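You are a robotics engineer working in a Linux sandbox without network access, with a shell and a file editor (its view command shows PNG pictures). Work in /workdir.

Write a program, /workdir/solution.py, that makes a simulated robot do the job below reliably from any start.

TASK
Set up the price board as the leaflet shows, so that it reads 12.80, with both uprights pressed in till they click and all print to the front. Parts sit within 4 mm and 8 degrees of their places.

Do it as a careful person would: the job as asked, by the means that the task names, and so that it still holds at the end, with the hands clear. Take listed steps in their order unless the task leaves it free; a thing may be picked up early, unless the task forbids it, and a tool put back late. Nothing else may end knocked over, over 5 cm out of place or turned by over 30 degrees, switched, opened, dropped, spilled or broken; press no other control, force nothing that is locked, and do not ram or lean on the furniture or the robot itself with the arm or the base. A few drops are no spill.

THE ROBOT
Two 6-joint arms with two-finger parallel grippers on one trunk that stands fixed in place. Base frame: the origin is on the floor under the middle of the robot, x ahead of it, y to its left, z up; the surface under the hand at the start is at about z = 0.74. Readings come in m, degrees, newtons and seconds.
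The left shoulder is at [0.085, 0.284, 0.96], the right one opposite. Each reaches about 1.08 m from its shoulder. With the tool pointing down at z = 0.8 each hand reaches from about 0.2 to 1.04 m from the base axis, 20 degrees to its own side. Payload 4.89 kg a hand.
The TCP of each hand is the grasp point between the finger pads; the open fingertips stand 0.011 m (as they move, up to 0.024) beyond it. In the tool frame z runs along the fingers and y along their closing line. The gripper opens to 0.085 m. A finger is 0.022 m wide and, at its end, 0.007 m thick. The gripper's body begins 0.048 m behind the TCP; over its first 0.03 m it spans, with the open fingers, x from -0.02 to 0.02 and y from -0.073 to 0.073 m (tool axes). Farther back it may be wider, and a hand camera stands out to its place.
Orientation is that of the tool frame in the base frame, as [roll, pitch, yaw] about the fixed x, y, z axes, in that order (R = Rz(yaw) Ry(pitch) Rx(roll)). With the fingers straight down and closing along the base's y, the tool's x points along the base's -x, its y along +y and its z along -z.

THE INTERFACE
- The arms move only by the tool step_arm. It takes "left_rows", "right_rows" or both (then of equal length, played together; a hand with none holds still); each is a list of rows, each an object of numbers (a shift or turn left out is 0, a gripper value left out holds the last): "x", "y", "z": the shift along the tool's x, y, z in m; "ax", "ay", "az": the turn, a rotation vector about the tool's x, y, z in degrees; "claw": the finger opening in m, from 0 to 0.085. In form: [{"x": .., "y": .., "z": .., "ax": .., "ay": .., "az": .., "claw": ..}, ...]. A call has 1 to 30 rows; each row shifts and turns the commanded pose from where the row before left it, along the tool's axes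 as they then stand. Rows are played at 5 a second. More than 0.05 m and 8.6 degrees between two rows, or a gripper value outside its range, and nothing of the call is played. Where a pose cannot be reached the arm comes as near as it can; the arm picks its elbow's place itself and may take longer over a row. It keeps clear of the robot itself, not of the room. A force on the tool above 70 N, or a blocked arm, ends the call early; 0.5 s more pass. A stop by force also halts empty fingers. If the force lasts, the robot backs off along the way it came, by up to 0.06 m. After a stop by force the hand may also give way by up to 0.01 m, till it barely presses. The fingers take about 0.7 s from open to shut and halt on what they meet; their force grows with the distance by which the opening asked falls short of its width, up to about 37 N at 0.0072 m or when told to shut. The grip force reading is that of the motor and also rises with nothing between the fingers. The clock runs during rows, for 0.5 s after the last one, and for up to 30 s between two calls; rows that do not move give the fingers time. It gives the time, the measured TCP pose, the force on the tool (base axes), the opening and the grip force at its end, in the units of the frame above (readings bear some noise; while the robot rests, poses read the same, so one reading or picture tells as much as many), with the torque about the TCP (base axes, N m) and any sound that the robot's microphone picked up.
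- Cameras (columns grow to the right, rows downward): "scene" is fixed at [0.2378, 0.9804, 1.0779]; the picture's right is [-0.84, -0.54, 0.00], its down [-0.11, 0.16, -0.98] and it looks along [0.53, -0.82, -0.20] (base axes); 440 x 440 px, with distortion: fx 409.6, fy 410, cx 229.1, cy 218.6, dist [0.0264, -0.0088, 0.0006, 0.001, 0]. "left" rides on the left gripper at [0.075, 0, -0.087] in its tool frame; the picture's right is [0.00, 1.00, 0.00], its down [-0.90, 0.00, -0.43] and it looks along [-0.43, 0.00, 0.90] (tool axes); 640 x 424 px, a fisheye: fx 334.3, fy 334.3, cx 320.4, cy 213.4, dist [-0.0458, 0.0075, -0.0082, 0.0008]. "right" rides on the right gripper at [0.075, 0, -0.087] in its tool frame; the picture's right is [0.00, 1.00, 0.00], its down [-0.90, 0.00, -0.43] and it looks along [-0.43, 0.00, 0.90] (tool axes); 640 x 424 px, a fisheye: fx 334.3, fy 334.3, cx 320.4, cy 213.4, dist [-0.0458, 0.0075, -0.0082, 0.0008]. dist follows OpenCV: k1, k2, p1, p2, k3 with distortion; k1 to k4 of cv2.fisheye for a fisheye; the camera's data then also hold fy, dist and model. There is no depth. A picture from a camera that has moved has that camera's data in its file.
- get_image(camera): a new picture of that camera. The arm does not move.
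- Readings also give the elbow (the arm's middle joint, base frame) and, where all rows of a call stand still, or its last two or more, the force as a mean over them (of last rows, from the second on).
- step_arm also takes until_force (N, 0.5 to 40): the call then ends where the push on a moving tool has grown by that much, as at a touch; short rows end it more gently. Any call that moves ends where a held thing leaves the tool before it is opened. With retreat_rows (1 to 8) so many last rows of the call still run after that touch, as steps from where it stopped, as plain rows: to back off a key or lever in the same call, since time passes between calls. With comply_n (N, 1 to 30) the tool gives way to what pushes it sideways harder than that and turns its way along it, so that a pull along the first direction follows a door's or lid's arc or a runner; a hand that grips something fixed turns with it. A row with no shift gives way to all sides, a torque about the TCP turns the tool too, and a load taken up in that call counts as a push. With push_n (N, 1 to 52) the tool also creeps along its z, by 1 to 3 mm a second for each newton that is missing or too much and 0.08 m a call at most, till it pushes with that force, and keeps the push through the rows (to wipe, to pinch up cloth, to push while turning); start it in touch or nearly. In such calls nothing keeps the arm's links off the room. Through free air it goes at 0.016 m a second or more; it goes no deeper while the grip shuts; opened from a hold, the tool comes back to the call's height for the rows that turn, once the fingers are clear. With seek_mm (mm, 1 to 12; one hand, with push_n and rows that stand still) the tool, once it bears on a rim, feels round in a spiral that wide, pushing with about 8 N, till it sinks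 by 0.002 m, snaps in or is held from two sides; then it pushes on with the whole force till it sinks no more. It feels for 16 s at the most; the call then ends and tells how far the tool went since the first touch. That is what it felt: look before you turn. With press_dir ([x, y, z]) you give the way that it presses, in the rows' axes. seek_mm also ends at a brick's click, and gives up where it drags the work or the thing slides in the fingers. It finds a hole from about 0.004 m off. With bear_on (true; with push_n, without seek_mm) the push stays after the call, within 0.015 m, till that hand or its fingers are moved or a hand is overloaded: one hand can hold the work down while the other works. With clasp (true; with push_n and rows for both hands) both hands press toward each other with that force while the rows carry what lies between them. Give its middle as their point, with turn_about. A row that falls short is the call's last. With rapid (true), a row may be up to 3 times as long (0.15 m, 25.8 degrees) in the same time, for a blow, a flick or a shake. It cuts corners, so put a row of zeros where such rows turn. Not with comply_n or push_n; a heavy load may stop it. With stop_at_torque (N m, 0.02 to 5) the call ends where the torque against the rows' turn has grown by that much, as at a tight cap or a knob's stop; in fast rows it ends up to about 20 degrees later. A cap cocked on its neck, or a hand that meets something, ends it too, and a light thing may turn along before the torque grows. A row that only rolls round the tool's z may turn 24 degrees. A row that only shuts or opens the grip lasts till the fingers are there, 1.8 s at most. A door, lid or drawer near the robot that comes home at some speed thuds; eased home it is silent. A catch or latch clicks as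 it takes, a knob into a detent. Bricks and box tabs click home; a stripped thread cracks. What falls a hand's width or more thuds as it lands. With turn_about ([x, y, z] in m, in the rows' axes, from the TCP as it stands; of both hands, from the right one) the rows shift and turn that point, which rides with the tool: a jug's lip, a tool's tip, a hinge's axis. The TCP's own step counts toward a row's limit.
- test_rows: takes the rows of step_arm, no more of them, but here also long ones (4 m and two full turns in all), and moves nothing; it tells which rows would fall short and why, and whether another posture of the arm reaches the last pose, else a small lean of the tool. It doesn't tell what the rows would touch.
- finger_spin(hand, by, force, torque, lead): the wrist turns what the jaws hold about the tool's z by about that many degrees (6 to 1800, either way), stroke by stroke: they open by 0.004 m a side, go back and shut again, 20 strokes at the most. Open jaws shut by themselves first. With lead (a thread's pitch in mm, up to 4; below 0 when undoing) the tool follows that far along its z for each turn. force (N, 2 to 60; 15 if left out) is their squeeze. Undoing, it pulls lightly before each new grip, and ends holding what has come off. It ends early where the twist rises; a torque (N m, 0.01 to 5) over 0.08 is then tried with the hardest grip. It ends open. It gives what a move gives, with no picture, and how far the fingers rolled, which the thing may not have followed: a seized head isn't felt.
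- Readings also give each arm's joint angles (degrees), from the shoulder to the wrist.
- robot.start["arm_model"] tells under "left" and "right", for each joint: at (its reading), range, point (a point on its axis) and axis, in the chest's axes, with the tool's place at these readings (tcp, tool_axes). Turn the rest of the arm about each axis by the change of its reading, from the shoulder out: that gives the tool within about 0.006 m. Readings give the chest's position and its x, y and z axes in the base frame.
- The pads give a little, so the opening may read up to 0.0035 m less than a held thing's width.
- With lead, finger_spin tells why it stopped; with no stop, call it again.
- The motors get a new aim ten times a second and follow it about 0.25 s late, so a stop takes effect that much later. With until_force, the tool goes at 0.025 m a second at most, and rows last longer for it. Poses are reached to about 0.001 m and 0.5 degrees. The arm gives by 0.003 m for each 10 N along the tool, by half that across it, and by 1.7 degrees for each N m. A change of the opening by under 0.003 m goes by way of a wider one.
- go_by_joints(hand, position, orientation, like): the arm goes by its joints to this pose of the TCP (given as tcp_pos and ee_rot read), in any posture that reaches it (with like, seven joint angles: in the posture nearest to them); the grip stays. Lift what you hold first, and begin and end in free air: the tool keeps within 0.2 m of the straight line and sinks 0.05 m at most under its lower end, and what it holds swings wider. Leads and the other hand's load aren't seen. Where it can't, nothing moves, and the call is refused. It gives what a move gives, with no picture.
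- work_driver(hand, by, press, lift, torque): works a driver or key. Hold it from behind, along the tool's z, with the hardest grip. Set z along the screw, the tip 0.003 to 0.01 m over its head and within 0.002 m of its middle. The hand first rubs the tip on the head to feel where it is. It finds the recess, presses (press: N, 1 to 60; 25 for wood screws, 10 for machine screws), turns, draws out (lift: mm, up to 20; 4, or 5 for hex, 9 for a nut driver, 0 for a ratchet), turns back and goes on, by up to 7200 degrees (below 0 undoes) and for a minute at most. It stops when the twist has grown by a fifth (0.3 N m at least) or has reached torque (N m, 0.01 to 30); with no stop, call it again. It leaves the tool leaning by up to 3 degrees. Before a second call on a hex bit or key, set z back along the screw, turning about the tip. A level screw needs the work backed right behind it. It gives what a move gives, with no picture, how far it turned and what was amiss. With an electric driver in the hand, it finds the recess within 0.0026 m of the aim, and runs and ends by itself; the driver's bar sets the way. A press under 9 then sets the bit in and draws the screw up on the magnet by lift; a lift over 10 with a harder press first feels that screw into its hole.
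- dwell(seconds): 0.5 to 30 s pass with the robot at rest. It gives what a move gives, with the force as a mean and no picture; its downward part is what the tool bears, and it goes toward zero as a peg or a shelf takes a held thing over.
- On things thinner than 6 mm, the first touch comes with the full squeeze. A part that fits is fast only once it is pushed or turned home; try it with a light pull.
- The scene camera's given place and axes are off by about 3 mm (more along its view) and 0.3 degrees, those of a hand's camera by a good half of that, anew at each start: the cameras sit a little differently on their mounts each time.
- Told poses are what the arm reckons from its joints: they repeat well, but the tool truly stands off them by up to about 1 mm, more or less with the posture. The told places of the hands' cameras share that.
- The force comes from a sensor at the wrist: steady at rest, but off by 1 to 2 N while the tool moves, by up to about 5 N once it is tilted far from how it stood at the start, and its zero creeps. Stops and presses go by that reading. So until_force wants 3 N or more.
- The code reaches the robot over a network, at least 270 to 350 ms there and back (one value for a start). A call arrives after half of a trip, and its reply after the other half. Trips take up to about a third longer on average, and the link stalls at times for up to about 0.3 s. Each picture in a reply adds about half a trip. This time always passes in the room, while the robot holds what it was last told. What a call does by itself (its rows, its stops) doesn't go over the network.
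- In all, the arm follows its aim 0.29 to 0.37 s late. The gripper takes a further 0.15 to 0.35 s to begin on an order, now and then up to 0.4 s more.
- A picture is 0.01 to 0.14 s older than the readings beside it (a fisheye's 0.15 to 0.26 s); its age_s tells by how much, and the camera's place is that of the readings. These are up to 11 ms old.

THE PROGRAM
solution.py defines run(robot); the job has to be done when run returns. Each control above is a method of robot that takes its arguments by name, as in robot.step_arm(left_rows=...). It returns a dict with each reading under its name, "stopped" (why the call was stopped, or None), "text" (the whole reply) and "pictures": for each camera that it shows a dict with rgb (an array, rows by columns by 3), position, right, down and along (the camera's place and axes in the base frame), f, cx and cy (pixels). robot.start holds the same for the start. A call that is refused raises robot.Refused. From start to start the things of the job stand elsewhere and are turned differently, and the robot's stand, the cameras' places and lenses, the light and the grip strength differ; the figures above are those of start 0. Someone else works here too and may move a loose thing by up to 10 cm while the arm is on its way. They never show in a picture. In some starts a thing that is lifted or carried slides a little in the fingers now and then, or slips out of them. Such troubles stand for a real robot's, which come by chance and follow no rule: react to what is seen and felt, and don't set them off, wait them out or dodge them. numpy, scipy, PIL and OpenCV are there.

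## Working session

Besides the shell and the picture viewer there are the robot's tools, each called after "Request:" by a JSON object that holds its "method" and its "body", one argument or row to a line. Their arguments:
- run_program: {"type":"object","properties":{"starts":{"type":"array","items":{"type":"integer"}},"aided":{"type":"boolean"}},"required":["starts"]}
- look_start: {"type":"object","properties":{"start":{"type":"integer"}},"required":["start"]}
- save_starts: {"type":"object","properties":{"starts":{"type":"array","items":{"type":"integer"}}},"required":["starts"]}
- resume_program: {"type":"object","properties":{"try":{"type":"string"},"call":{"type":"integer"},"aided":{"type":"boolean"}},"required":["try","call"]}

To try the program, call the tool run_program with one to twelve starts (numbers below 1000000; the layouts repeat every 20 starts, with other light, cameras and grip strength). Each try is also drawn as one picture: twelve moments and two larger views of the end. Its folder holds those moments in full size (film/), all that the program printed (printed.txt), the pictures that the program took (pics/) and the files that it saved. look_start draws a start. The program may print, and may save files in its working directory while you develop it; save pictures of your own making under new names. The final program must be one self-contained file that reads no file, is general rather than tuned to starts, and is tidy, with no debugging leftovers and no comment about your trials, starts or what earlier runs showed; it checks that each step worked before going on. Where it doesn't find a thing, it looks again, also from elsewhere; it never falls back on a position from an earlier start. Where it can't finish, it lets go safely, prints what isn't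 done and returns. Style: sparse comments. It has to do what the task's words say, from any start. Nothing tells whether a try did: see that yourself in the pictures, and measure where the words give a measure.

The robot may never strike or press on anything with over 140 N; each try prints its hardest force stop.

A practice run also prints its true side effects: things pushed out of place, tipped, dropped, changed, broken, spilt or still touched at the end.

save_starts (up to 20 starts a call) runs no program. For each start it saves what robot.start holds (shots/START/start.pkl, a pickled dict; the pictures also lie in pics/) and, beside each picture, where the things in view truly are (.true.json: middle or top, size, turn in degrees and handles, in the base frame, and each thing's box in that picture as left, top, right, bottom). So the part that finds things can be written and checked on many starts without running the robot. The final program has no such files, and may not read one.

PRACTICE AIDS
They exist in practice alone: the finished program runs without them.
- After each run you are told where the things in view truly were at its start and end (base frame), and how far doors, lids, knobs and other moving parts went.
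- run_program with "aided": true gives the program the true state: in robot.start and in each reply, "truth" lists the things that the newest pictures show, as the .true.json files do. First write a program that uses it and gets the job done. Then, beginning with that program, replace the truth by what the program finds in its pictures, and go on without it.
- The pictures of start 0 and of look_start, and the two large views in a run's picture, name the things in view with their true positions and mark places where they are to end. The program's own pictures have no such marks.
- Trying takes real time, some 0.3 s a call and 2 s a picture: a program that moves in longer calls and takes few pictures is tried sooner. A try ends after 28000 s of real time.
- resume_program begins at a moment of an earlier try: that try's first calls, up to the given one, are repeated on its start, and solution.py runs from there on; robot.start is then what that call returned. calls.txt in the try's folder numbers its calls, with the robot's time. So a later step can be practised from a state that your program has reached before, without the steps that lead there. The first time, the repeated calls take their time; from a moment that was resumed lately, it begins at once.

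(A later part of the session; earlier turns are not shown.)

```bash
cd /workdir && cat src/c_vision.py src/d_search.py src/d_wide.py
```

```text
# ---------------------------------------------------------------- pictures and edge fitting

class View:
    """A picture with its camera. `screens` are (pose, shape) pairs that hide what lies behind them."""

    def __init__(self, picture, pose=None, screens=()):
        self.rgb = picture['rgb'].astype(np.float32)
        self.focal = np.array([picture['f'], picture.get('fy', picture['f'])])
        self.centre = np.array([picture['cx'], picture['cy']])
        self.dist = np.asarray(picture.get('dist', np.zeros(5)), float)
        self.fisheye = picture.get('model') == 'fisheye'
        self.pose = camera_pose(picture) if pose is None else pose
        self.screens = list(screens)

    def project(self, points, pose=None):
        q = apply(inv(self.pose if pose is None else pose), points)
        r = np.hypot(q[..., 0], q[..., 1]) + 1e-12
        angle = np.arctan2(r, q[..., 2])
        k = self.dist
        if self.fisheye:
            a = np.minimum(angle, 1.3) ** 2
            rho = angle * (1 + a * (k[0] + a * (k[1] + a * (k[2] + a * k[3]))))
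        else:
            t = np.tan(np.minimum(angle, 1.0))
            rho = t * (1 + t * t * (k[0] + t * t * k[1]))
        return self.centre + self.focal * q[..., :2] * (rho / r)[..., None]

    def inside(self, uv, margin=4):
        h, w = self.rgb.shape[:2]
        ok = (uv[..., 0] > margin) & (uv[..., 0] < w - margin) & (uv[..., 1] > margin) & (uv[..., 1] < h - margin)
        return ok & (np.linalg.norm((uv - self.centre) / self.focal, axis=-1) < 0.94)

    def rays(self, uv):
        """Unit directions (base frame) of these pixels."""
        angles = np.linspace(0, 1.25 if self.fisheye else 0.95, 400)
        radii = self.project(np.c_[np.sin(angles), 0 * angles, np.cos(angles)], np.eye(4))[:, 0] - self.centre[0]
        d = (uv - self.centre) / self.focal
        r = np.linalg.norm(d, axis=-1, keepdims=True) + 1e-9
        angle = np.interp(r, radii / self.focal[0], angles)
        return np.concatenate([d / r * np.sin(angle), np.cos(angle)], -1) @ self.pose[:3, :3].T

    def sample(self, uv, image=None):
        image = self.rgb if image is None else image
        flat = uv.reshape(-1, 2).astype(np.float32)
        grid = np.pad(flat, ((0, -len(flat) % 512), (0, 0))).reshape(-1, 512, 2)
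        out = cv2.remap(image, grid, None, cv2.INTER_CUBIC, borderMode=cv2.BORDER_REPLICATE)
        return out.reshape((-1,) + image.shape[2:])[:len(flat)].reshape(uv.shape[:-1] + image.shape[2:])

    def clear(self, points, others=()):
        """Which points are in the picture with nothing known in front of them."""
        ok = self.inside(self.project(points))
        for pose, shape in self.screens + list(others):
            ok[ok] = ~shape.hides(apply(inv(pose), self.pose[:3, 3]), apply(inv(pose), points[ok]))
        return ok


def camera_pose(picture):
    T = shift(*picture['position'])
    T[:3, :3] = Rotation.from_matrix(np.array([picture[k] for k in ('right', 'down', 'along')]).T).as_matrix()
    return T


class Body:
    """A shape at a pose, free by `play` (mm and degrees, along and about the axes of `pivot`)."""

    def __init__(self, shape, pose, play=(0,) * 6, pivot=np.eye(4), reach=8):
        self.shape, self.pose, self.pivot, self.reach = shape, pose, pivot, reach
        self.play = np.array(play, float) * np.repeat([MM, DEG], 3)
        self.match = 0.0
        self.seen = 0

    def moved(self, v):
        return self.pose @ self.pivot @ twist(v) @ inv(self.pivot)


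class Trace:
    """Short pieces of a body's edges in one view, with the picture's contrast across each piece."""
    STEP = 0.5

    def __init__(self, view, body, others, reach):
        self.view, self.body = view, body
        shape = body.shape
        ends = apply(body.pose, shape.edges)
        pixels = np.linalg.norm(np.diff(view.project(ends), axis=1)[:, 0], axis=1)
        count = np.where(pixels > 6, np.clip(np.round(pixels / 12), 1, 30), 0).astype(int)
        self.edge = np.repeat(np.arange(len(ends)), count)
        index = np.arange(len(self.edge)) - np.repeat(np.cumsum(count) - count, count)
        trim = np.minimum(2.0 / np.maximum(pixels, 1), 0.3)[self.edge, None]
        along = trim + (1 - 2 * trim) * (index[:, None] + np.linspace(0.1, 0.9, 5)) / count[self.edge, None]
        a, b = shape.edges[self.edge, 0, None], shape.edges[self.edge, 1, None]
        local = a + (b - a) * along[..., None]
        world = apply(body.pose, local)
        ok = view.clear(world[:, ::2].reshape(-1, 3), others).reshape(-1, 3).all(1)
        self.edge, self.along, self.local = self.edge[ok], along[ok, 2], local[ok, 2]
        self.size = len(self.edge)
        if not self.size:
            return
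        uv = view.project(world[ok])
        tangent = uv[:, -1] - uv[:, 0]
        self.normal = tangent[:, ::-1] * [-1, 1] / np.linalg.norm(tangent, axis=1, keepdims=True)
        self.uv = uv[:, 2]
        self.offsets = np.arange(-reach - 3, reach + 3.01, self.STEP)
        across = self.offsets[:, None] * self.normal[:, None, None, :]
        profile = view.sample(uv[:, :, None, :] + across).mean(1)
        slope = gaussian_filter1d(profile, 0.7 / self.STEP, axis=1, order=1, mode='nearest') / self.STEP
        level = 25 + gaussian_filter1d(profile.mean(2), 12 / self.STEP, axis=1, mode='nearest')
        to_eye = apply(inv(body.pose), view.pose[:3, 3]) - self.local
        crease = (np.einsum('mfc,mc->mf', shape.faces[self.edge], to_eye) > 0).all(1)
        tint = shape.tints[self.edge] * ~crease[:, None]
        inward = view.project(apply(body.pose, self.local + 0.3 * MM * shape.inward[self.edge])) - self.uv
        signed = np.einsum('mtc,mc->mt', slope, tint) * np.sign((inward * self.normal).sum(1))[:, None]
        grey = slope.mean(2, keepdims=True)
        plain = np.linalg.norm(grey + 1.5 * (slope - grey), axis=2) / np.sqrt(3)
        self.contrast = np.where(tint.any(1)[:, None], np.maximum(signed, 0), plain) / level
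        self.worth = self.contrast / (self.contrast + 0.04)
        self.expected = np.zeros(self.size)

    def score(self, moves):
        """Mean worth of the pieces for each row of pixel moves along their normals."""
        i = np.clip(np.round((moves - self.offsets[0]) / self.STEP).astype(int), 0, len(self.offsets) - 1)
        return self.worth[np.arange(self.size), i].mean(-1)

    def align(self, reach, swing):
        """Best slide and turn of the whole outline in the picture."""
        steps = np.arange(-reach, reach + 0.01, 1.0)
        arm = self.uv - self.uv.mean(0)
        spin = arm[:, 0] * self.normal[:, 1] - arm[:, 1] * self.normal[:, 0]
        spin /= max(np.abs(spin).max(), 1.0)
        grid = np.array(list(itertools.product(steps, steps, np.arange(-swing, swing + 0.01, 1.0))))
        moves = grid @ np.c_[self.normal, spin].T
        self.expected = moves[np.argmax(self.score(moves) - 0.03 * (grid ** 2).sum(1) / max(reach, 1) ** 2)]

    def peaks(self, width):
        """The edge nearest to where each piece is expected, and its weight."""
        c = self.contrast
        top = np.zeros_like(c, bool)
        top[:, 1:-1] = (c[:, 1:-1] > c[:, :-2]) & (c[:, 1:-1] >= c[:, 2:])
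        merit = top * self.worth * np.exp(-0.5 * ((self.offsets - self.expected[:, None]) / width) ** 2)
        i = np.clip(merit.argmax(1), 1, len(self.offsets) - 2)
        m = np.arange(self.size)
        left, mid, right = c[m, i - 1], c[m, i], c[m, i + 1]
        fine = np.clip(0.5 * (right - left) / np.maximum(2 * mid - left - right, 1e-9), -0.5, 0.5)
        weight = np.where((merit[m, i] > 0.03) & (mid > 0.012), self.worth[m, i], 0.0)
        return self.offsets[i] + fine * self.STEP, weight


def fit(views, bodies, camera_play=(0.0, 0.0), rounds=2):
    """Moves bodies and cameras, each within its play, till the bodies' edges lie on those in the pictures."""
    items = list(bodies) + list(views)
    play = np.concatenate([b.play for b in bodies] + [np.repeat(np.multiply(camera_play, [MM, DEG]), 3)] * len(views))
    prior = np.diag(np.ones(len(play)))
    total = np.zeros(len(play))
    normal = prior
    for lap in range(rounds):
        solids = [(b.pose, b.shape) for b in bodies]
        traces = [Trace(v, b, solids, 2 * b.reach if lap == 0 else 3)
                  for v in views for b in bodies if len(b.shape.edges)]
        traces = [t for t in traces if t.size >= 3]
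        if not traces:
            break
        blocks = []
        for t in traces:
            if lap == 0:
                t.align(t.body.reach, t.body.reach // 2 if t.body.play[3:].max() > 0.5 * DEG else 0)
            J = np.zeros((t.size, len(play)))
            world = apply(t.body.pose, t.local)
            for k, e in enumerate(np.eye(6) * 1e-5):
                J[:, 6 * items.index(t.body) + k] = \
                    ((t.view.project(apply(t.body.moved(e), t.local)) - t.uv) * t.normal).sum(1)
                J[:, 6 * items.index(t.view) + k] = \
                    ((t.view.project(world, t.view.pose @ twist(e)) - t.uv) * t.normal).sum(1)
            blocks.append(J * play / 1e-5)
        J = np.vstack(blocks)
        for width in (2.0, 1.5, 1.0, 0.8) if lap == 0 else (1.2, 0.9, 0.7):
            found, weight = map(np.concatenate, zip(*[t.peaks(width) for t in traces]))
            miss = found - np.concatenate([t.expected for t in traces])
            for _ in range(3):
                w = weight / (1 + (miss / (0.6 * width)) ** 2) / 0.7 ** 2
                normal = J.T @ (J * w[:, None]) + prior
                x = np.linalg.solve(normal, J.T @ (w * found) - total)
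                miss = found - J @ x
            for t, block in zip(traces, blocks):
                t.expected = block @ x
        total += x
        good = np.split((np.abs(miss) < 1.0) & (weight > 0.3), np.cumsum([t.size for t in traces])[:-1])
        for b in bodies:
            own = np.concatenate([g for t, g in zip(traces, good) if t.body is b] + [np.zeros(0, bool)])
            b.seen, b.match = int(own.sum()), own.sum() / max(len(own), 1)
        for item, v in zip(items, (x * play).reshape(-1, 6)):
            item.pose = item.moved(v) if isinstance(item, Body) else item.pose @ twist(v)
    spread = np.sqrt(np.diag(np.linalg.inv(normal))) * play
    for b, s in zip(bodies, spread.reshape(-1, 6)):
        b.spread = s / np.repeat([MM, DEG], 3)


# ---------------------------------------------------------------- finding things by their colours

CELL = 0.004
TABLE_AREA = (0.32, 1.32), (-0.8, 0.8)


def ramp(value, zero, one):
    return np.clip((value - zero) / (one - zero), 0, 1)


def colour_maps(view, table):
    """For each colour a map from -1 (absent) to 1, measured against the table's colour; 0 behind the hands."""
    if hasattr(view, 'maps'):
        return view.maps
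    h, w = view.rgb.shape[:2]
    coarse = np.stack(np.meshgrid(np.arange(1.5, w, 4), np.arange(1.5, h, 4)), -1)
    rays = view.rays(coarse).reshape(-1, 3)
    spots = view.pose[:3, 3] + rays * np.clip((table - view.pose[2, 3]) / np.minimum(rays[:, 2:], -1e-3), 0, 2)
    free = view.clear(spots).reshape(coarse.shape[:2])
    log = np.log(cv2.GaussianBlur(view.rgb, (0, 0), 0.7) + 8)
    ground = log[2::4, 2::4][free & ((spots[:, 0] > 0.5) & (spots[:, 0] < 1.15)).reshape(free.shape)]
    if len(ground) < 100:
        ground = log[2::4, 2::4].reshape(-1, 3)
    ground = ground[np.ptp(ground, axis=1) < 0.35]
    ground = ground[ground[:, 1] >= np.percentile(ground[:, 1], 90) - 0.35]
    r, g, b = np.moveaxis(log - np.median(ground, axis=0), -1, 0)
    light = (r + g + b) / 3
    grey = ramp(np.maximum(np.abs(r - g), np.abs(r - b)), 0.42, 0.28)
    maps = dict(red=ramp(r - g, 0.5, 0.75) * ramp(g - b, 0.45, 0.3),
                orange=ramp(r - g, 0.4, 0.6) * ramp(g - b, 0.3, 0.45),
                yellow=ramp(g - b, 0.3, 0.55) * ramp(r - g, 0.55, 0.4),
                blue=ramp(b - r, 0.25, 0.45),
                dark=ramp(light, -0.4, -0.65) * grey,
                pale=ramp(light, -0.6, -0.4) * grey)
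    free = cv2.erode(cv2.resize(free.astype(np.uint8), (w, h), interpolation=cv2.INTER_NEAREST), np.ones((7, 7)))
    view.maps = {name: ((2 * m - 1) * free).astype(np.float32) for name, m in maps.items()}
    view.free = free.astype(np.float32)
    return view.maps


def colour_at(views, table, colour, points):
    """The colour map's mean over the views at these points; 0 where none of them sees."""
    total, count = np.zeros(points.shape[:-1], np.float32), np.zeros(points.shape[:-1], np.float32)
    for view in views:
        layer = colour_maps(view, table)[colour]
        uv = view.project(points)
        u, v = np.moveaxis(np.clip(np.round(uv), 0, np.array(layer.shape[::-1]) - 1).astype(int), -1, 0)
        seen = view.inside(uv)
        total += layer[v, u] * seen
        count += view.free[v, u] * seen
    return total / np.maximum(count, 1)


def search(views, table, pattern, yaws, near=None, radius=0.15, count=1):
    """The best (score, pose) pairs for a pattern: a list of (colour, weight, height, points), in mm."""
    area = TABLE_AREA if near is None else [span(c, 2 * radius + 0.4) for c in near[:2]]
    xs, ys = (np.arange(*limits, CELL) for limits in area)
    grid = np.stack(np.meshgrid(xs, ys, [table], indexing='ij'), -1)[:, :, 0]
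    layers = {key: np.pad(colour_at(views, table, key[0], grid + UP * key[1] * MM), 60)
              for key in {(colour, height) for colour, _, height, _ in pattern}}
    scores = np.zeros((len(yaws), len(xs), len(ys)), np.float32)
    for score, yaw in zip(scores, yaws):
        for colour, weight, height, points in pattern:
            cells = np.round(np.array(points) * MM @ turn(z=yaw)[:2, :2].T / CELL).astype(int) + 60
            part = sum(layers[colour, height][i:i + len(xs), j:j + len(ys)] for i, j in cells)
            score += part * (weight / len(points))
    scores /= sum(abs(part[1]) for part in pattern)
    if near is not None:
        scores[:, np.linalg.norm(grid[..., :2] - near[:2], axis=-1) > radius] = -1
    found = []
    for _ in range(count):
        k, i, j = np.unravel_index(scores.argmax(), scores.shape)
        k0, i0, j0 = max(k - 3, 0), max(i - 6, 0), max(j - 6, 0)
        peak = np.maximum(scores[k0:k + 4, i0:i + 7, j0:j + 7] - scores[k, i, j] + 0.03, 0)
        dk, di, dj = np.tensordot(np.indices(peak.shape), peak, 3) / peak.sum()
        yaw = yaws[k0] + dk * (yaws[1] - yaws[0])
        found.append((float(scores[k, i, j]), planar(xs[i0] + di * CELL, ys[j0] + dj * CELL, yaw, table)))
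        scores[:, max(i - 15, 0):i + 16, max(j - 15, 0):j + 16] = -1
    return found


def lattice(xs, ys):
    return list(itertools.product(xs, ys))


def frame_points(half_x, half_y):
    t = np.linspace(-0.95, 0.95, 9)
    return lattice(t * half_x, (-half_y, half_y)) + lattice((-half_x, half_x), t * half_y)


BASE_PATTERN = [('red', 3, 30, lattice(np.linspace(-120, 120, 15), (-45, -35))),
                ('red', -1, 30, lattice(np.linspace(-110, 110, 7), (-70, -12))),
                ('red', -0.5, 30, lattice((-138, 138), (-44, -36))),
                ('dark', 2, 12, lattice(np.linspace(-126, 126, 9), (0, 30, 57))),
                ('dark', -1, 12, frame_points(147, 77))]
FRAME_RACK_PATTERN = [('blue', 2, 8, frame_points(134, 139)), ('blue', -2, 8, frame_points(148, 153)),
                      ('blue', 1, 8, lattice(np.linspace(-100, 100, 5), (-75, -15, 70)))]
FIGURE_RACK_PATTERN = [('yellow', 1, z, [(x + dx, y) for x, y in RACK_PLACES[:6] for dx in (-16, 16)])
                       for z in (30, 45, 60, 73)]
FIGURE_RACK_PATTERN += [('yellow', -0.5, 73, [(x + dx, y + 16) for x, y in RACK_PLACES[:6] for dx in (-12, 12)]),
                        ('orange', 0.7, 45, lattice((-12, 12), (70,))), ('orange', 0.3, 90, lattice((-8, 8), (70,)))]
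RAIL_PATTERN = [('dark', 3, 24, lattice(np.linspace(-122, 122, 15), (-7, 7))),
                ('dark', -2, 24, lattice(np.linspace(-120, 120, 9), (-34, 34))),
                ('dark', -0.6, 24, lattice((-144, 144), (-4, 4)))]



# ---------------------------------------------------------------- wide searches for a part that has slid or fallen

class Probe:
    """A view with the distance to what is known at each pixel."""

    def __init__(self, view, solids):
        self.view, self.eye = view, view.pose[:3, 3]
        h, w = view.rgb.shape[:2]
        rays = view.rays(np.stack(np.meshgrid(np.arange(0.5, w, 2), np.arange(0.5, h, 2)), -1)).reshape(-1, 3)
        depth = np.full(len(rays), 9.0)
        for pose, shape in view.screens + list(solids):
            eye, local = apply(inv(pose), self.eye), rays @ pose[:3, :3] + 1e-12
            for box in shape.boxes - eye:
                middle, radius = box.mean(0), np.linalg.norm(box[1] - box[0]) / 2
                near = np.flatnonzero(local @ middle > np.sqrt(middle @ middle - radius ** 2)) \
                    if middle @ middle > radius ** 2 else np.arange(len(rays))
                t = box[:, None] / local[near]
                enter, leave = t.min(0).max(1), t.max(0).min(1)
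                hit = (enter < leave) & (enter > 0)
                depth[near[hit]] = np.minimum(depth[near[hit]], enter[hit])
        self.depth = cv2.resize(depth.reshape(h // 2, w // 2).astype(np.float32), (w, h), interpolation=cv2.INTER_NEAREST)

    def pixels(self, points, slack=0.004):
        """Row and column of each point, and whether it can be seen."""
        uv = self.view.project(points)
        u, v = np.moveaxis(np.clip(np.round(uv), 0, np.array(self.depth.shape[::-1]) - 1).astype(int), -1, 0)
        return uv, (v, u), self.view.inside(uv) & (np.linalg.norm(points - self.eye, axis=-1) < self.depth[v, u] + slack)


def carry(poses, vectors, w=1):
    """Points (w = 1) or directions (w = 0) as they lie at each of the poses."""
    return vectors @ poses[:, :3, :3].transpose(0, 2, 1) + w * poses[:, None, :3, 3]


def scatter(poses, spread, pivot, rng):
    """Each pose shifted and turned about the pivot at random (mm and degrees)."""
    v = rng.normal(size=(len(poses), 6)) * spread * np.repeat([MM, DEG], 3)
    moves = np.tile(np.eye(4), (len(poses), 1, 1))
    moves[:, :3, :3], moves[:, :3, 3] = Rotation.from_rotvec(v[:, 3:]).as_matrix(), v[:, :3]
    return poses @ shift(*pivot) @ moves @ shift(*-pivot)


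def climb(score, poses, spread, pivot, keep=40, laps=10, tries=20):
    """The best poses climb the score by shrinking random steps. Returns scores and poses, best first."""
    rng = np.random.default_rng(0)
    scores = np.concatenate([score(poses[i:i + 1000]) for i in range(0, len(poses), 1000)])
    for lap in range(laps):
        order = np.argsort(-scores)[:keep if lap < laps // 2 else max(keep // 3, 1)]
        scores, poses = scores[order], poses[order]
        trials = scatter(np.repeat(poses, tries, axis=0), np.multiply(spread, 0.8 ** lap), pivot, rng)
        results = score(trials).reshape(-1, tries)
        best = results.argmax(1) + tries * np.arange(len(poses))
        better = results.max(1) > scores
        scores[better], poses[better] = results.max(1)[better], trials[best][better]
    order = np.argsort(-scores)
    return scores[order], poses[order]


def edge_scorer(probes, shape, blur=1.4):
    """A function that rates poses by how much of the shape's outline lies on edges in the pictures."""
    lengths = np.linalg.norm(shape.edges[:, 1] - shape.edges[:, 0], axis=1)
    counts = np.clip(np.round(lengths / 0.006), 1, 10).astype(int)
    edge = np.repeat(np.arange(len(counts)), counts)
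    along = np.concatenate([(np.arange(n) + 0.5) / n for n in counts])[:, None]
    ways = (shape.edges[:, 1] - shape.edges[:, 0])[edge]
    points, steps = shape.edges[edge, 0] + along * ways, ways / counts[edge, None]
    inwards, firsts, slopes = 0.3 * MM * shape.inward[edge], np.cumsum(counts) - counts, []
    for probe in probes:
        smooth = cv2.GaussianBlur(probe.view.rgb, (0, 0), blur)
        level = 25 + cv2.GaussianBlur(smooth.mean(2), (0, 0), 8)
        slopes.append(np.stack(np.gradient(smooth, axis=(1, 0)), -1) / level[..., None, None])

    def score(poses):
        world, total = carry(poses, points), np.zeros(len(poses))
        for probe, slope in zip(probes, slopes):
            uv, index, seen = probe.pixels(world)
            to_eye = np.einsum('nji,nj->ni', poses[:, :3, :3], probe.eye - poses[:, :3, 3])[:, None] - points
            facing = np.einsum('mfc,nmc->nmf', shape.faces[edge], to_eye)
            way, inward = (probe.view.project(world + carry(poses, v, 0)) - uv for v in (0.1 * steps, inwards))
            length = np.linalg.norm(way, axis=-1) + 1e-9
            way /= length[..., None]
            normal = way[..., ::-1] * [-1, 1]
            normal *= np.sign((normal * inward).sum(-1) + 1e-12)[..., None]
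            across, lengthwise = (np.einsum('nmcd,nmd->nmc', slope[index], v) for v in (normal, way))
            tinted = shape.tints[edge].any(1) & ~(facing > 0).all(-1)
            contrast = np.where(tinted, (across * shape.tints[edge]).sum(-1), np.abs(across).mean(-1))
            contrast = np.maximum(contrast - 1.5 * np.abs(lengthwise).mean(-1), 0)
            weight = 10 * length * (seen & (facing >= 0).any(-1))
            shown, worth = (np.add.reduceat(v, firsts, axis=1) for v in (weight, weight * contrast / (contrast + 0.02)))
            total += (np.sqrt(shown) * (worth / (shown + 1e-9) - 0.4)).sum(1)
        return total
    return score


def slide_search(probes, shape, pose, grip):
    """The pose of a held part that may have slid and turned between the pads; `grip` is the tool in its frame."""
    rng = np.random.default_rng(0)
    score, tool = edge_scorer(probes, shape), pose @ grip
    starts = np.vstack([tool[None]] + [scatter(np.tile(tool, (count, 1, 1)), spread, np.zeros(3), rng)
                                       for count, spread in ((500, (5, 0, 5, 0, 3, 0)), (2500, (14, 0, 16, 0, 12, 0)))])
    scores, tools = climb(lambda poses: score(poses @ inv(grip)), starts, (4, 0.4, 4, 0, 3, 0), np.zeros(3), keep=24)
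    return tools[0] @ inv(grip)
```

```bash
cd /workdir && cat src/e_robot.py src/f_table.py
```

```text
# ---------------------------------------------------------------- the robot

class Trouble(Exception):
    """A step did not work."""


class Hand:
    def __init__(self, name, start):
        self.name = name
        self.side = 1 if name == 'left' else -1
        self.read(start)
        self.aim = self.pose
        self.claw = 0.085
        self.mount = inv(self.pose) @ camera_pose(start['pictures'][name])
        self.mend = np.eye(4)
        self.mends = []
        self.model = {k: np.array(v, float) for k, v in start['arm_model'][name].items()}
        self.chest = np.array(start['chest position'])

    def read(self, reply):
        self.pose = shift(*reply[self.name + '_tcp_pos']) @ turn(*reply[self.name + '_ee_rot'])
        self.force = np.array(reply[self.name + '_contact_force'])
        self.torque = np.array(reply[self.name + '_torque'])
        self.width = reply[self.name + '_width']
        self.joints = np.array(reply[self.name + '_joint angles'], float)

    def lag(self):
        """What has to be added to a pose for the arm to get there."""
        return inv(self.pose) @ self.aim

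    def calibrate(self, picture):
        """Corrects the camera's told place by where it sees its own open fingers."""
        view, fingers = View(picture), Body(open_fingers_shape(), self.pose, reach=12)
        fit([view], [fingers], (2.0, 0.25), rounds=3)
        if fingers.match > 0.6:
            self.mends.append(untwist(inv(camera_pose(picture)) @ view.pose))
            self.mend = twist(np.median(self.mends, axis=0))

    def chain(self, joints):
        """The tool's pose, and each joint's point and axis, at these joint angles."""
        m = self.model
        T = shift(*self.chest)
        points, axes = [], []
        for point, axis, change in zip(m['point'], m['axis'], (joints - m['at']) * DEG):
            points.append(apply(T, point))
            axes.append(T[:3, :3] @ axis)
            K = np.cross(np.eye(3), axis / max(np.linalg.norm(axis), 1e-9))
            step = np.eye(4)
            step[:3, :3] += np.sin(change) * K + (1 - np.cos(change)) * K @ K
            step[:3, 3] = point - step[:3, :3] @ point
            T = T @ step
        tool = shift(*m['tcp'])
        tool[:3, :3] = m['tool_axes'].T
        return T @ tool, np.array(points), np.array(axes)

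    def solve(self, goal, joints):
        """Joint angles near the given ones that reach the pose, or None."""
        for _ in range(25):
            T, points, axes = self.chain(joints)
            error = np.r_[goal[:3, 3] - T[:3, 3], 0.3 * Rotation.from_matrix(goal[:3, :3] @ T[:3, :3].T).as_rotvec()]
            if np.linalg.norm(error) < 0.0005:
                return joints
            J = np.c_[np.cross(axes, T[:3, 3] - points), 0.3 * axes].T
            step = J.T @ np.linalg.solve(J @ J.T + 1e-4 * np.eye(6), error) / DEG
            joints = joints + step / max(1.0, np.abs(step).max() / 20)
        return None

    def follow(self, poses, joints=None, step=0.12):
        """The (pose, joint angles) along these poses; None if the arm would near a limit, stretch or flip."""
        joints = self.joints if joints is None else joints
        low, high = self.model['range'].T
        last, states = self.chain(joints)[0], []
        for goal in poses:
            for T in between(last, goal, step, 20):
                joints = self.solve(T, joints)
                if joints is None or np.minimum(joints - low, high - joints)[high > low].min() < 4 \
                        or joints[3] < 14 or not 15 < joints[5] < 165:
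                    return None
                states.append((T, joints))
            last = goal
        return states

    def reaches(self, pose):
        """The joint angles for this pose in the arm's usual posture, or None."""
        states = self.follow([shift(0.6, 0.3 * self.side, 1.0) @ DOWN, pose], self.model['at'], 0.25)
        return states and states[-1][1]

    def wrist(self, joints):
        """Points along the forearm and the wrist."""
        tool, points, _ = self.chain(joints)
        corners = [points[3], points[4], points[5], apply(tool, (0, 0, -0.24))]
        return np.vstack([np.linspace(a, b, n) for a, b, n in zip(corners, corners[1:], (8, 4, 3))])


def between(A, B, step, spin):
    """Poses on the straight way from A to B, B included."""
    way = B[:3, 3] - A[:3, 3]
    swing = untwist(inv(A) @ B)[3:]
    n = int(max(1, np.ceil(np.linalg.norm(way) / step - 1e-6), np.ceil(np.linalg.norm(swing) / DEG / spin - 1e-6)))
    return [shift(*way * i / n) @ A @ twist(np.r_[0, 0, 0, swing * i / n]) for i in range(1, n + 1)]


class Rig:
    def __init__(self, robot):
        self.robot = robot
        self.left, self.right = self.hands = [Hand(name, robot.start) for name in ('left', 'right')]
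        self.reply = robot.start

    def other(self, hand):
        return self.left if hand is self.right else self.right

    def take(self, reply):
        self.reply = reply
        for hand in self.hands:
            hand.read(reply)

    def play(self, paths, **options):
        """Plays lists of poses, one for each hand named. Returns why it was stopped, or None."""
        length = max(map(len, paths.values()))
        for first in range(0, length, 30):
            rows, played = {}, {}
            for hand, path in paths.items():
                played[hand] = [hand.aim] + [path[min(i, len(path) - 1)] for i in range(first, min(first + 30, length))]
                steps = [untwist(inv(A) @ B) / np.repeat([1, DEG], 3) for A, B in zip(played[hand], played[hand][1:])]
                rows[hand.name + '_rows'] = [dict(zip(('x', 'y', 'z', 'ax', 'ay', 'az'), map(float, s)),
                                                  claw=float(hand.claw)) for s in steps]
            self.take(self.robot.step_arm(**rows, **options))
            stopped = self.reply['stopped']
            for hand, path in played.items():
                if stopped and "row's line" in stopped:
                    fine = [T for A, B in zip(path, path[1:]) for T in between(A, B, 0.0002, 0.2)]
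                    hand.aim = min(fine, key=lambda T: np.linalg.norm((T - hand.pose)[:3] * [0.1, 0.1, 0.1, 1]))
                elif stopped or apart(path[-1], hand.pose)[0] > 0.004 + 0.0004 * np.linalg.norm(hand.force):
                    hand.aim = hand.pose
                else:
                    hand.aim = path[-1]
            if stopped:
                return stopped
        return None

    def move(self, routes, step=0.045, spin=8.0, settle=2, **options):
        paths = {}
        for hand, route in routes.items():
            legs = [between(A, B, step, spin) + [B] for A, B in zip([hand.aim] + list(route), route)
                    if not np.allclose(A, B)]
            paths[hand] = sum(legs, [])[:-1] + [route[-1]] * (settle if legs else max(settle, 1))
        return self.play(paths, **options)

    def go(self, hand, *route, claw=None, **options):
        if claw is not None:
            hand.claw = claw
        return self.move({hand: route}, **options)

    def grip(self, hand, claw):
        self.go(hand, hand.aim, claw=claw, settle=1)

    def rest(self, seconds=0.5):
        self.take(self.robot.dwell(seconds=seconds))

    def look(self, hand, picture=None):
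        picture = picture or self.robot.get_image(camera=hand.name)['pictures'][hand.name]
        if hand.width > 0.084 and len(hand.mends) < 5:
            hand.calibrate(picture)
        screens = [(h.pose, gripper_shape(h.width)) for h in self.hands]
        return View(picture, camera_pose(picture) @ hand.mend, screens)

    def viewpoint(self, hand, eye, target, yaw=0.0):
        """The tool pose that puts the hand's camera at `eye`, looking at `target`."""
        along = np.subtract(target, eye) / np.linalg.norm(np.subtract(target, eye))
        right = turn(z=yaw)[:3, 1]
        right = right - along * (along @ right)
        right /= np.linalg.norm(right)
        T = shift(*eye)
        T[:3, :3] = np.c_[right, np.cross(along, right), along]
        return T @ inv(hand.mount)



# ---------------------------------------------------------------- the table and what stands on it

FACING = -90.0
ALL_YAWS, RACK_YAWS = np.arange(0, 360, 3.0), np.arange(FACING - 40, FACING + 41, 2.0)
ON_TABLE = (5, 5, 0.3, 0.05, 0.05, 2)
CAMERA_PLAY = (0.7, 0.15)
WRIST_RADIUS = 0.062
RAIL_HOME = (0, -108, 8)


def at(x=0.0, y=0.0, z=0.0):
    return shift(x * MM, y * MM, z * MM)


def flat(T):
    return np.array([T[0, 3], T[1, 3], yaw_of(T)])


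class Thing:
    """Something whose pose is kept relative to what carries it: a rack, the base, a hand, or None."""

    def __init__(self, name, shape, carrier=None, offset=None):
        self.name, self.shape, self.carrier, self.offset = name, shape, carrier, offset

    @property
    def pose(self):
        return self.offset if self.carrier is None else self.carrier.pose @ self.offset

    @pose.setter
    def pose(self, pose):
        self.offset = pose if self.carrier is None else inv(self.carrier.pose) @ pose

    def pass_to(self, carrier):
        pose, self.carrier = self.pose, carrier
        self.pose = pose


class Table:
    """Where things are, as last seen, and how to get about between them."""

    def __init__(self, rig):
        self.rig = rig
        self.z = 0.74
        self.edge = None
        self.base, self.rail = Thing('base', BASE), Thing('top rail', RAIL)
        self.figure_rack, self.frame_rack = Thing('figure rack', FIGURE_RACK), Thing('frame rack', FRAME_RACK)
        self.tiles = [Thing('figure tile', TILE, self.figure_rack, at(*place, 10)) for place in RACK_PLACES[:6]]
        self.star = Thing('star', STAR, self.figure_rack, at(*RACK_PLACES[7], 10))
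        self.unit = Thing('unit tile', UNIT, self.figure_rack, at(*RACK_PLACES[8], 10))
        self.uprights = [Thing('upright', UPRIGHT, self.frame_rack, at(x, 107, 10)) for x in (-50, 50)]
        self.name_panel = Thing('name panel', NAME_PANEL, self.frame_rack, at(0, 30, 8))
        self.offer_panel = Thing('offer panel', OFFER_PANEL, self.frame_rack, at(0, -45, 8))
        self.things = [self.base, self.figure_rack, self.frame_rack, self.rail, self.star, self.unit, self.name_panel,
                       self.offer_panel] + self.tiles + self.uprights
        self.patterns = {self.base: (BASE_PATTERN, ALL_YAWS, 0.5), self.rail: (RAIL_PATTERN, ALL_YAWS[:60], 0.5),
                         self.frame_rack: (FRAME_RACK_PATTERN, RACK_YAWS, 0.4),
                         self.figure_rack: (FIGURE_RACK_PATTERN, RACK_YAWS, 0.3)}

    def on(self, carrier):
        return [t for t in self.things if t.carrier is carrier]

    def known(self):
        return [t for t in self.things if t.offset is not None and getattr(t.carrier, 'offset', True) is not None]

    def survey(self):
        rig = self.rig
        views = [rig.look(hand, rig.robot.start['pictures'][hand.name]) for hand in rig.hands]
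        for eye_x, aim_x, eye_y, aim_y in ((0.42, 0.76, 0.3, 0.25), (0.66, 1.05, 0.2, 0.12), (0.52, 0.7, 0.2, 0.0),
                                           (0.64, 1.0, 0.45, 0.5)):
            goals = {hand: rig.viewpoint(hand, (eye_x, hand.side * eye_y, 1.16), (aim_x, hand.side * aim_y, self.z))
                     for hand in rig.hands}
            rig.move({hand: [shift(z=max(1.04 - hand.aim[2, 3], 0)) @ hand.aim, goal] for hand, goal in goals.items()})
            views += [rig.look(hand) for hand in rig.hands]
            if len(views) >= 6 and all(self.find(t, views) for t in (self.base, self.frame_rack, self.figure_rack)):
                self.edge = self.find_edge(views)
                if self.find(self.rail, views):
                    return
        raise Trouble('not every part was found')

    def find_edge(self, views):
        """The x of the table's front edge, between the racks."""
        racks = np.array([self.figure_rack.pose[:3, 3], self.frame_rack.pose[:3, 3]])
        sure = racks[:, 0].min() - 0.14
        xs, ys = np.arange(sure - 0.2, sure + 0.03, 0.002), racks[:, 1].mean() + np.linspace(-0.25, 0.25, 26)
        pale = colour_at(views, self.z, 'pale', np.stack(np.meshgrid(xs, ys, [self.z], indexing='ij'), -1)[:, :, 0])
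        share = (pale > 0.5).mean(1)
        rise = share[8:] - share[:-8]
        if rise.max() < 0.3:
            return sure
        return min(sure, xs[4:-4][rise > 0.9 * rise.max()].max())

    def laden(self, thing):
        """A rack's shape with the parts that stand in it."""
        shape = Shape().add(thing.shape, (0, 0, 0))
        for part in self.on(thing) if thing is not self.base else ():
            shape.add(part.shape, part.offset[:3, 3] / MM)
        return shape

    def measure(self, views, bodies, camera_play=CAMERA_PLAY, rounds=3):
        """Fits the bodies of a {thing: body} dict; whatever else is known may hide them. Nothing is stored."""
        racks = (self.figure_rack, self.frame_rack)
        rest = [(t.pose, t.shape) for t in self.known()
                if t not in bodies and not (t.carrier in racks and t.carrier in bodies)]
        views = [copy.copy(view) for view in views]
        for view in views:
            view.screens = view.screens + rest
        fit(views, list(bodies.values()), camera_play if len(views) > 1 else (0, 0), rounds)
        return views

    def floor(self, thing, pose):
        on_rack = thing is self.rail and np.all(np.abs(apply(inv(self.frame_rack.pose), pose[:3, 3])[:2]) < 0.14)
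        return self.z + RAIL_HOME[2] * MM * on_rack

    def find(self, thing, views, near=None):
        """Searches the pictures for something that lies on the table."""
        pattern, yaws, least = self.patterns[thing]
        best, found = 0.0, None
        for score, pose in search(views, self.z, pattern, yaws, near, count=4 if thing is self.rail else 1):
            stray = thing is self.rail and (pose[0, 3] < self.edge
                                            or BASE.distance(apply(inv(self.base.pose), pose[:3, 3])) < 0.005)
            if score > least and not stray:
                pose[2, 3] = self.floor(thing, pose)
                body = Body(self.laden(thing), pose, ON_TABLE, reach=10)
                self.measure(views, {thing: body})
                if body.match > 0.38 and score + body.match > best:
                    best, found = score + body.match, body.pose
        if found is not None:
            thing.pose = found
        return found is not None

    def confirm(self, thing, views):
        """Refines the pose of something that lies on the table, if it is still where it was."""
        body = Body(self.laden(thing), thing.pose, ON_TABLE)
        self.measure(views, {thing: body})
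        if body.match > 0.55 and body.seen >= 15:
            thing.pose = body.pose
            return True
        return False

    def overlook(self, hand, point, bearings=(0,), height=0.36):
        """A picture of this point from above, or None if the hand can't get there."""
        for back, bearing in itertools.product((0.18, 0.3, 0.42), bearings):
            eye = point + turn(z=bearing)[:3, :3] @ (-back, 0, height)
            way = self.route(hand, self.rig.viewpoint(hand, eye, point, bearing))
            if way:
                self.rig.go(hand, *way)
                return self.rig.look(hand)
        return None

    def locate(self, thing, hand):
        """Looks for the thing round where it was last seen, then from other sides and farther off."""
        views = []
        for bearing, height in ((0, 0.36), (-35, 0.36), (35, 0.36), (0, 0.46)):
            views += filter(None, [self.overlook(hand, thing.pose[:3, 3], (bearing, 0), height)])
            if views and self.find(thing, views, thing.pose[:3, 3] if len(views) < 3 else None):
                return
        raise Trouble(f'the {thing.name} was not found again')

    def room(self, hand, pose, joints, width=None, but=(), arms=True):
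        """How far the gripper, its load and the wrist are from the table, the things and the other arm."""
        load = self.on(hand)
        skin = [gripper_skin(round(max(hand.width, hand.claw) if width is None else width, 3))]
        points = apply(pose, np.vstack(skin + [apply(t.offset, t.shape.skin()) for t in load]))
        wrist, other = hand.wrist(joints), self.rig.other(hand)
        solids = [(t.pose, t.shape) for t in self.known() if t not in load and t not in but]
        solids += [(other.pose, gripper_shape(other.width))] * arms
        points = np.vstack([points, wrist])
        girth = np.r_[np.zeros(len(points) - len(wrist)), np.full(len(wrist), WRIST_RADIUS)]
        gaps = [points[:, 2] - self.z] + [cdist(points, other.wrist(other.joints)).min(1) - WRIST_RADIUS] * arms
        gaps += [shape.distance(apply(inv(T), points)) for T, shape in solids
                 if cdist(points, T[None, :3, 3]).min() < 0.3]
        return (np.min(gaps, axis=0) - girth).min()

    def route(self, hand, goal):
        """The lowest clear way to the goal: up, across and down. None if there is none."""
        joints = hand.reaches(goal)
        if joints is None:
            return None
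        rooms = self.room(hand, hand.aim, hand.joints), self.room(hand, goal, joints)
        if rooms[1] < 0.003:
            return None
        tight = min(0.008, *rooms) - 0.003
        low = min(hand.aim[2, 3], goal[2, 3])
        for height, flip in itertools.product(np.arange(low, max(low + 0.1, 1.2), 0.04), (False, True)):
            first, last = (shift(z=max(height - T[2, 3], 0)) @ T for T in (hand.aim, goal))
            across = [shift(*(first[:3, 3] + last[:3, 3]) / 2) @ DOWN] * flip + [last]
            joints_now = hand.joints
            for poses, need in (([first], tight), (across, 0.025), ([goal], tight)):
                states = hand.follow(poses, joints_now, 0.035)
                if not states or any(self.room(hand, *state) < need for state in states):
                    break
                joints_now = states[-1][1]
            else:
                return [first] + across + [goal]
        return None

    def travel(self, hand, goal, claw=None):
        if claw is not None:
            hand.claw = claw
        way = self.route(hand, goal)
        if not way:
            raise Trouble(f'no clear way for the {hand.name} hand')
        return self.rig.go(hand, *way)

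    def park(self, hand):
        goal = shift(0.5, 0.42 * hand.side, 1.08) @ DOWN
        if apart(hand.aim, goal)[0] > 0.02:
            self.travel(hand, goal)


@functools.lru_cache(None)
def gripper_skin(width):
    return gripper_shape(width).skin()
```

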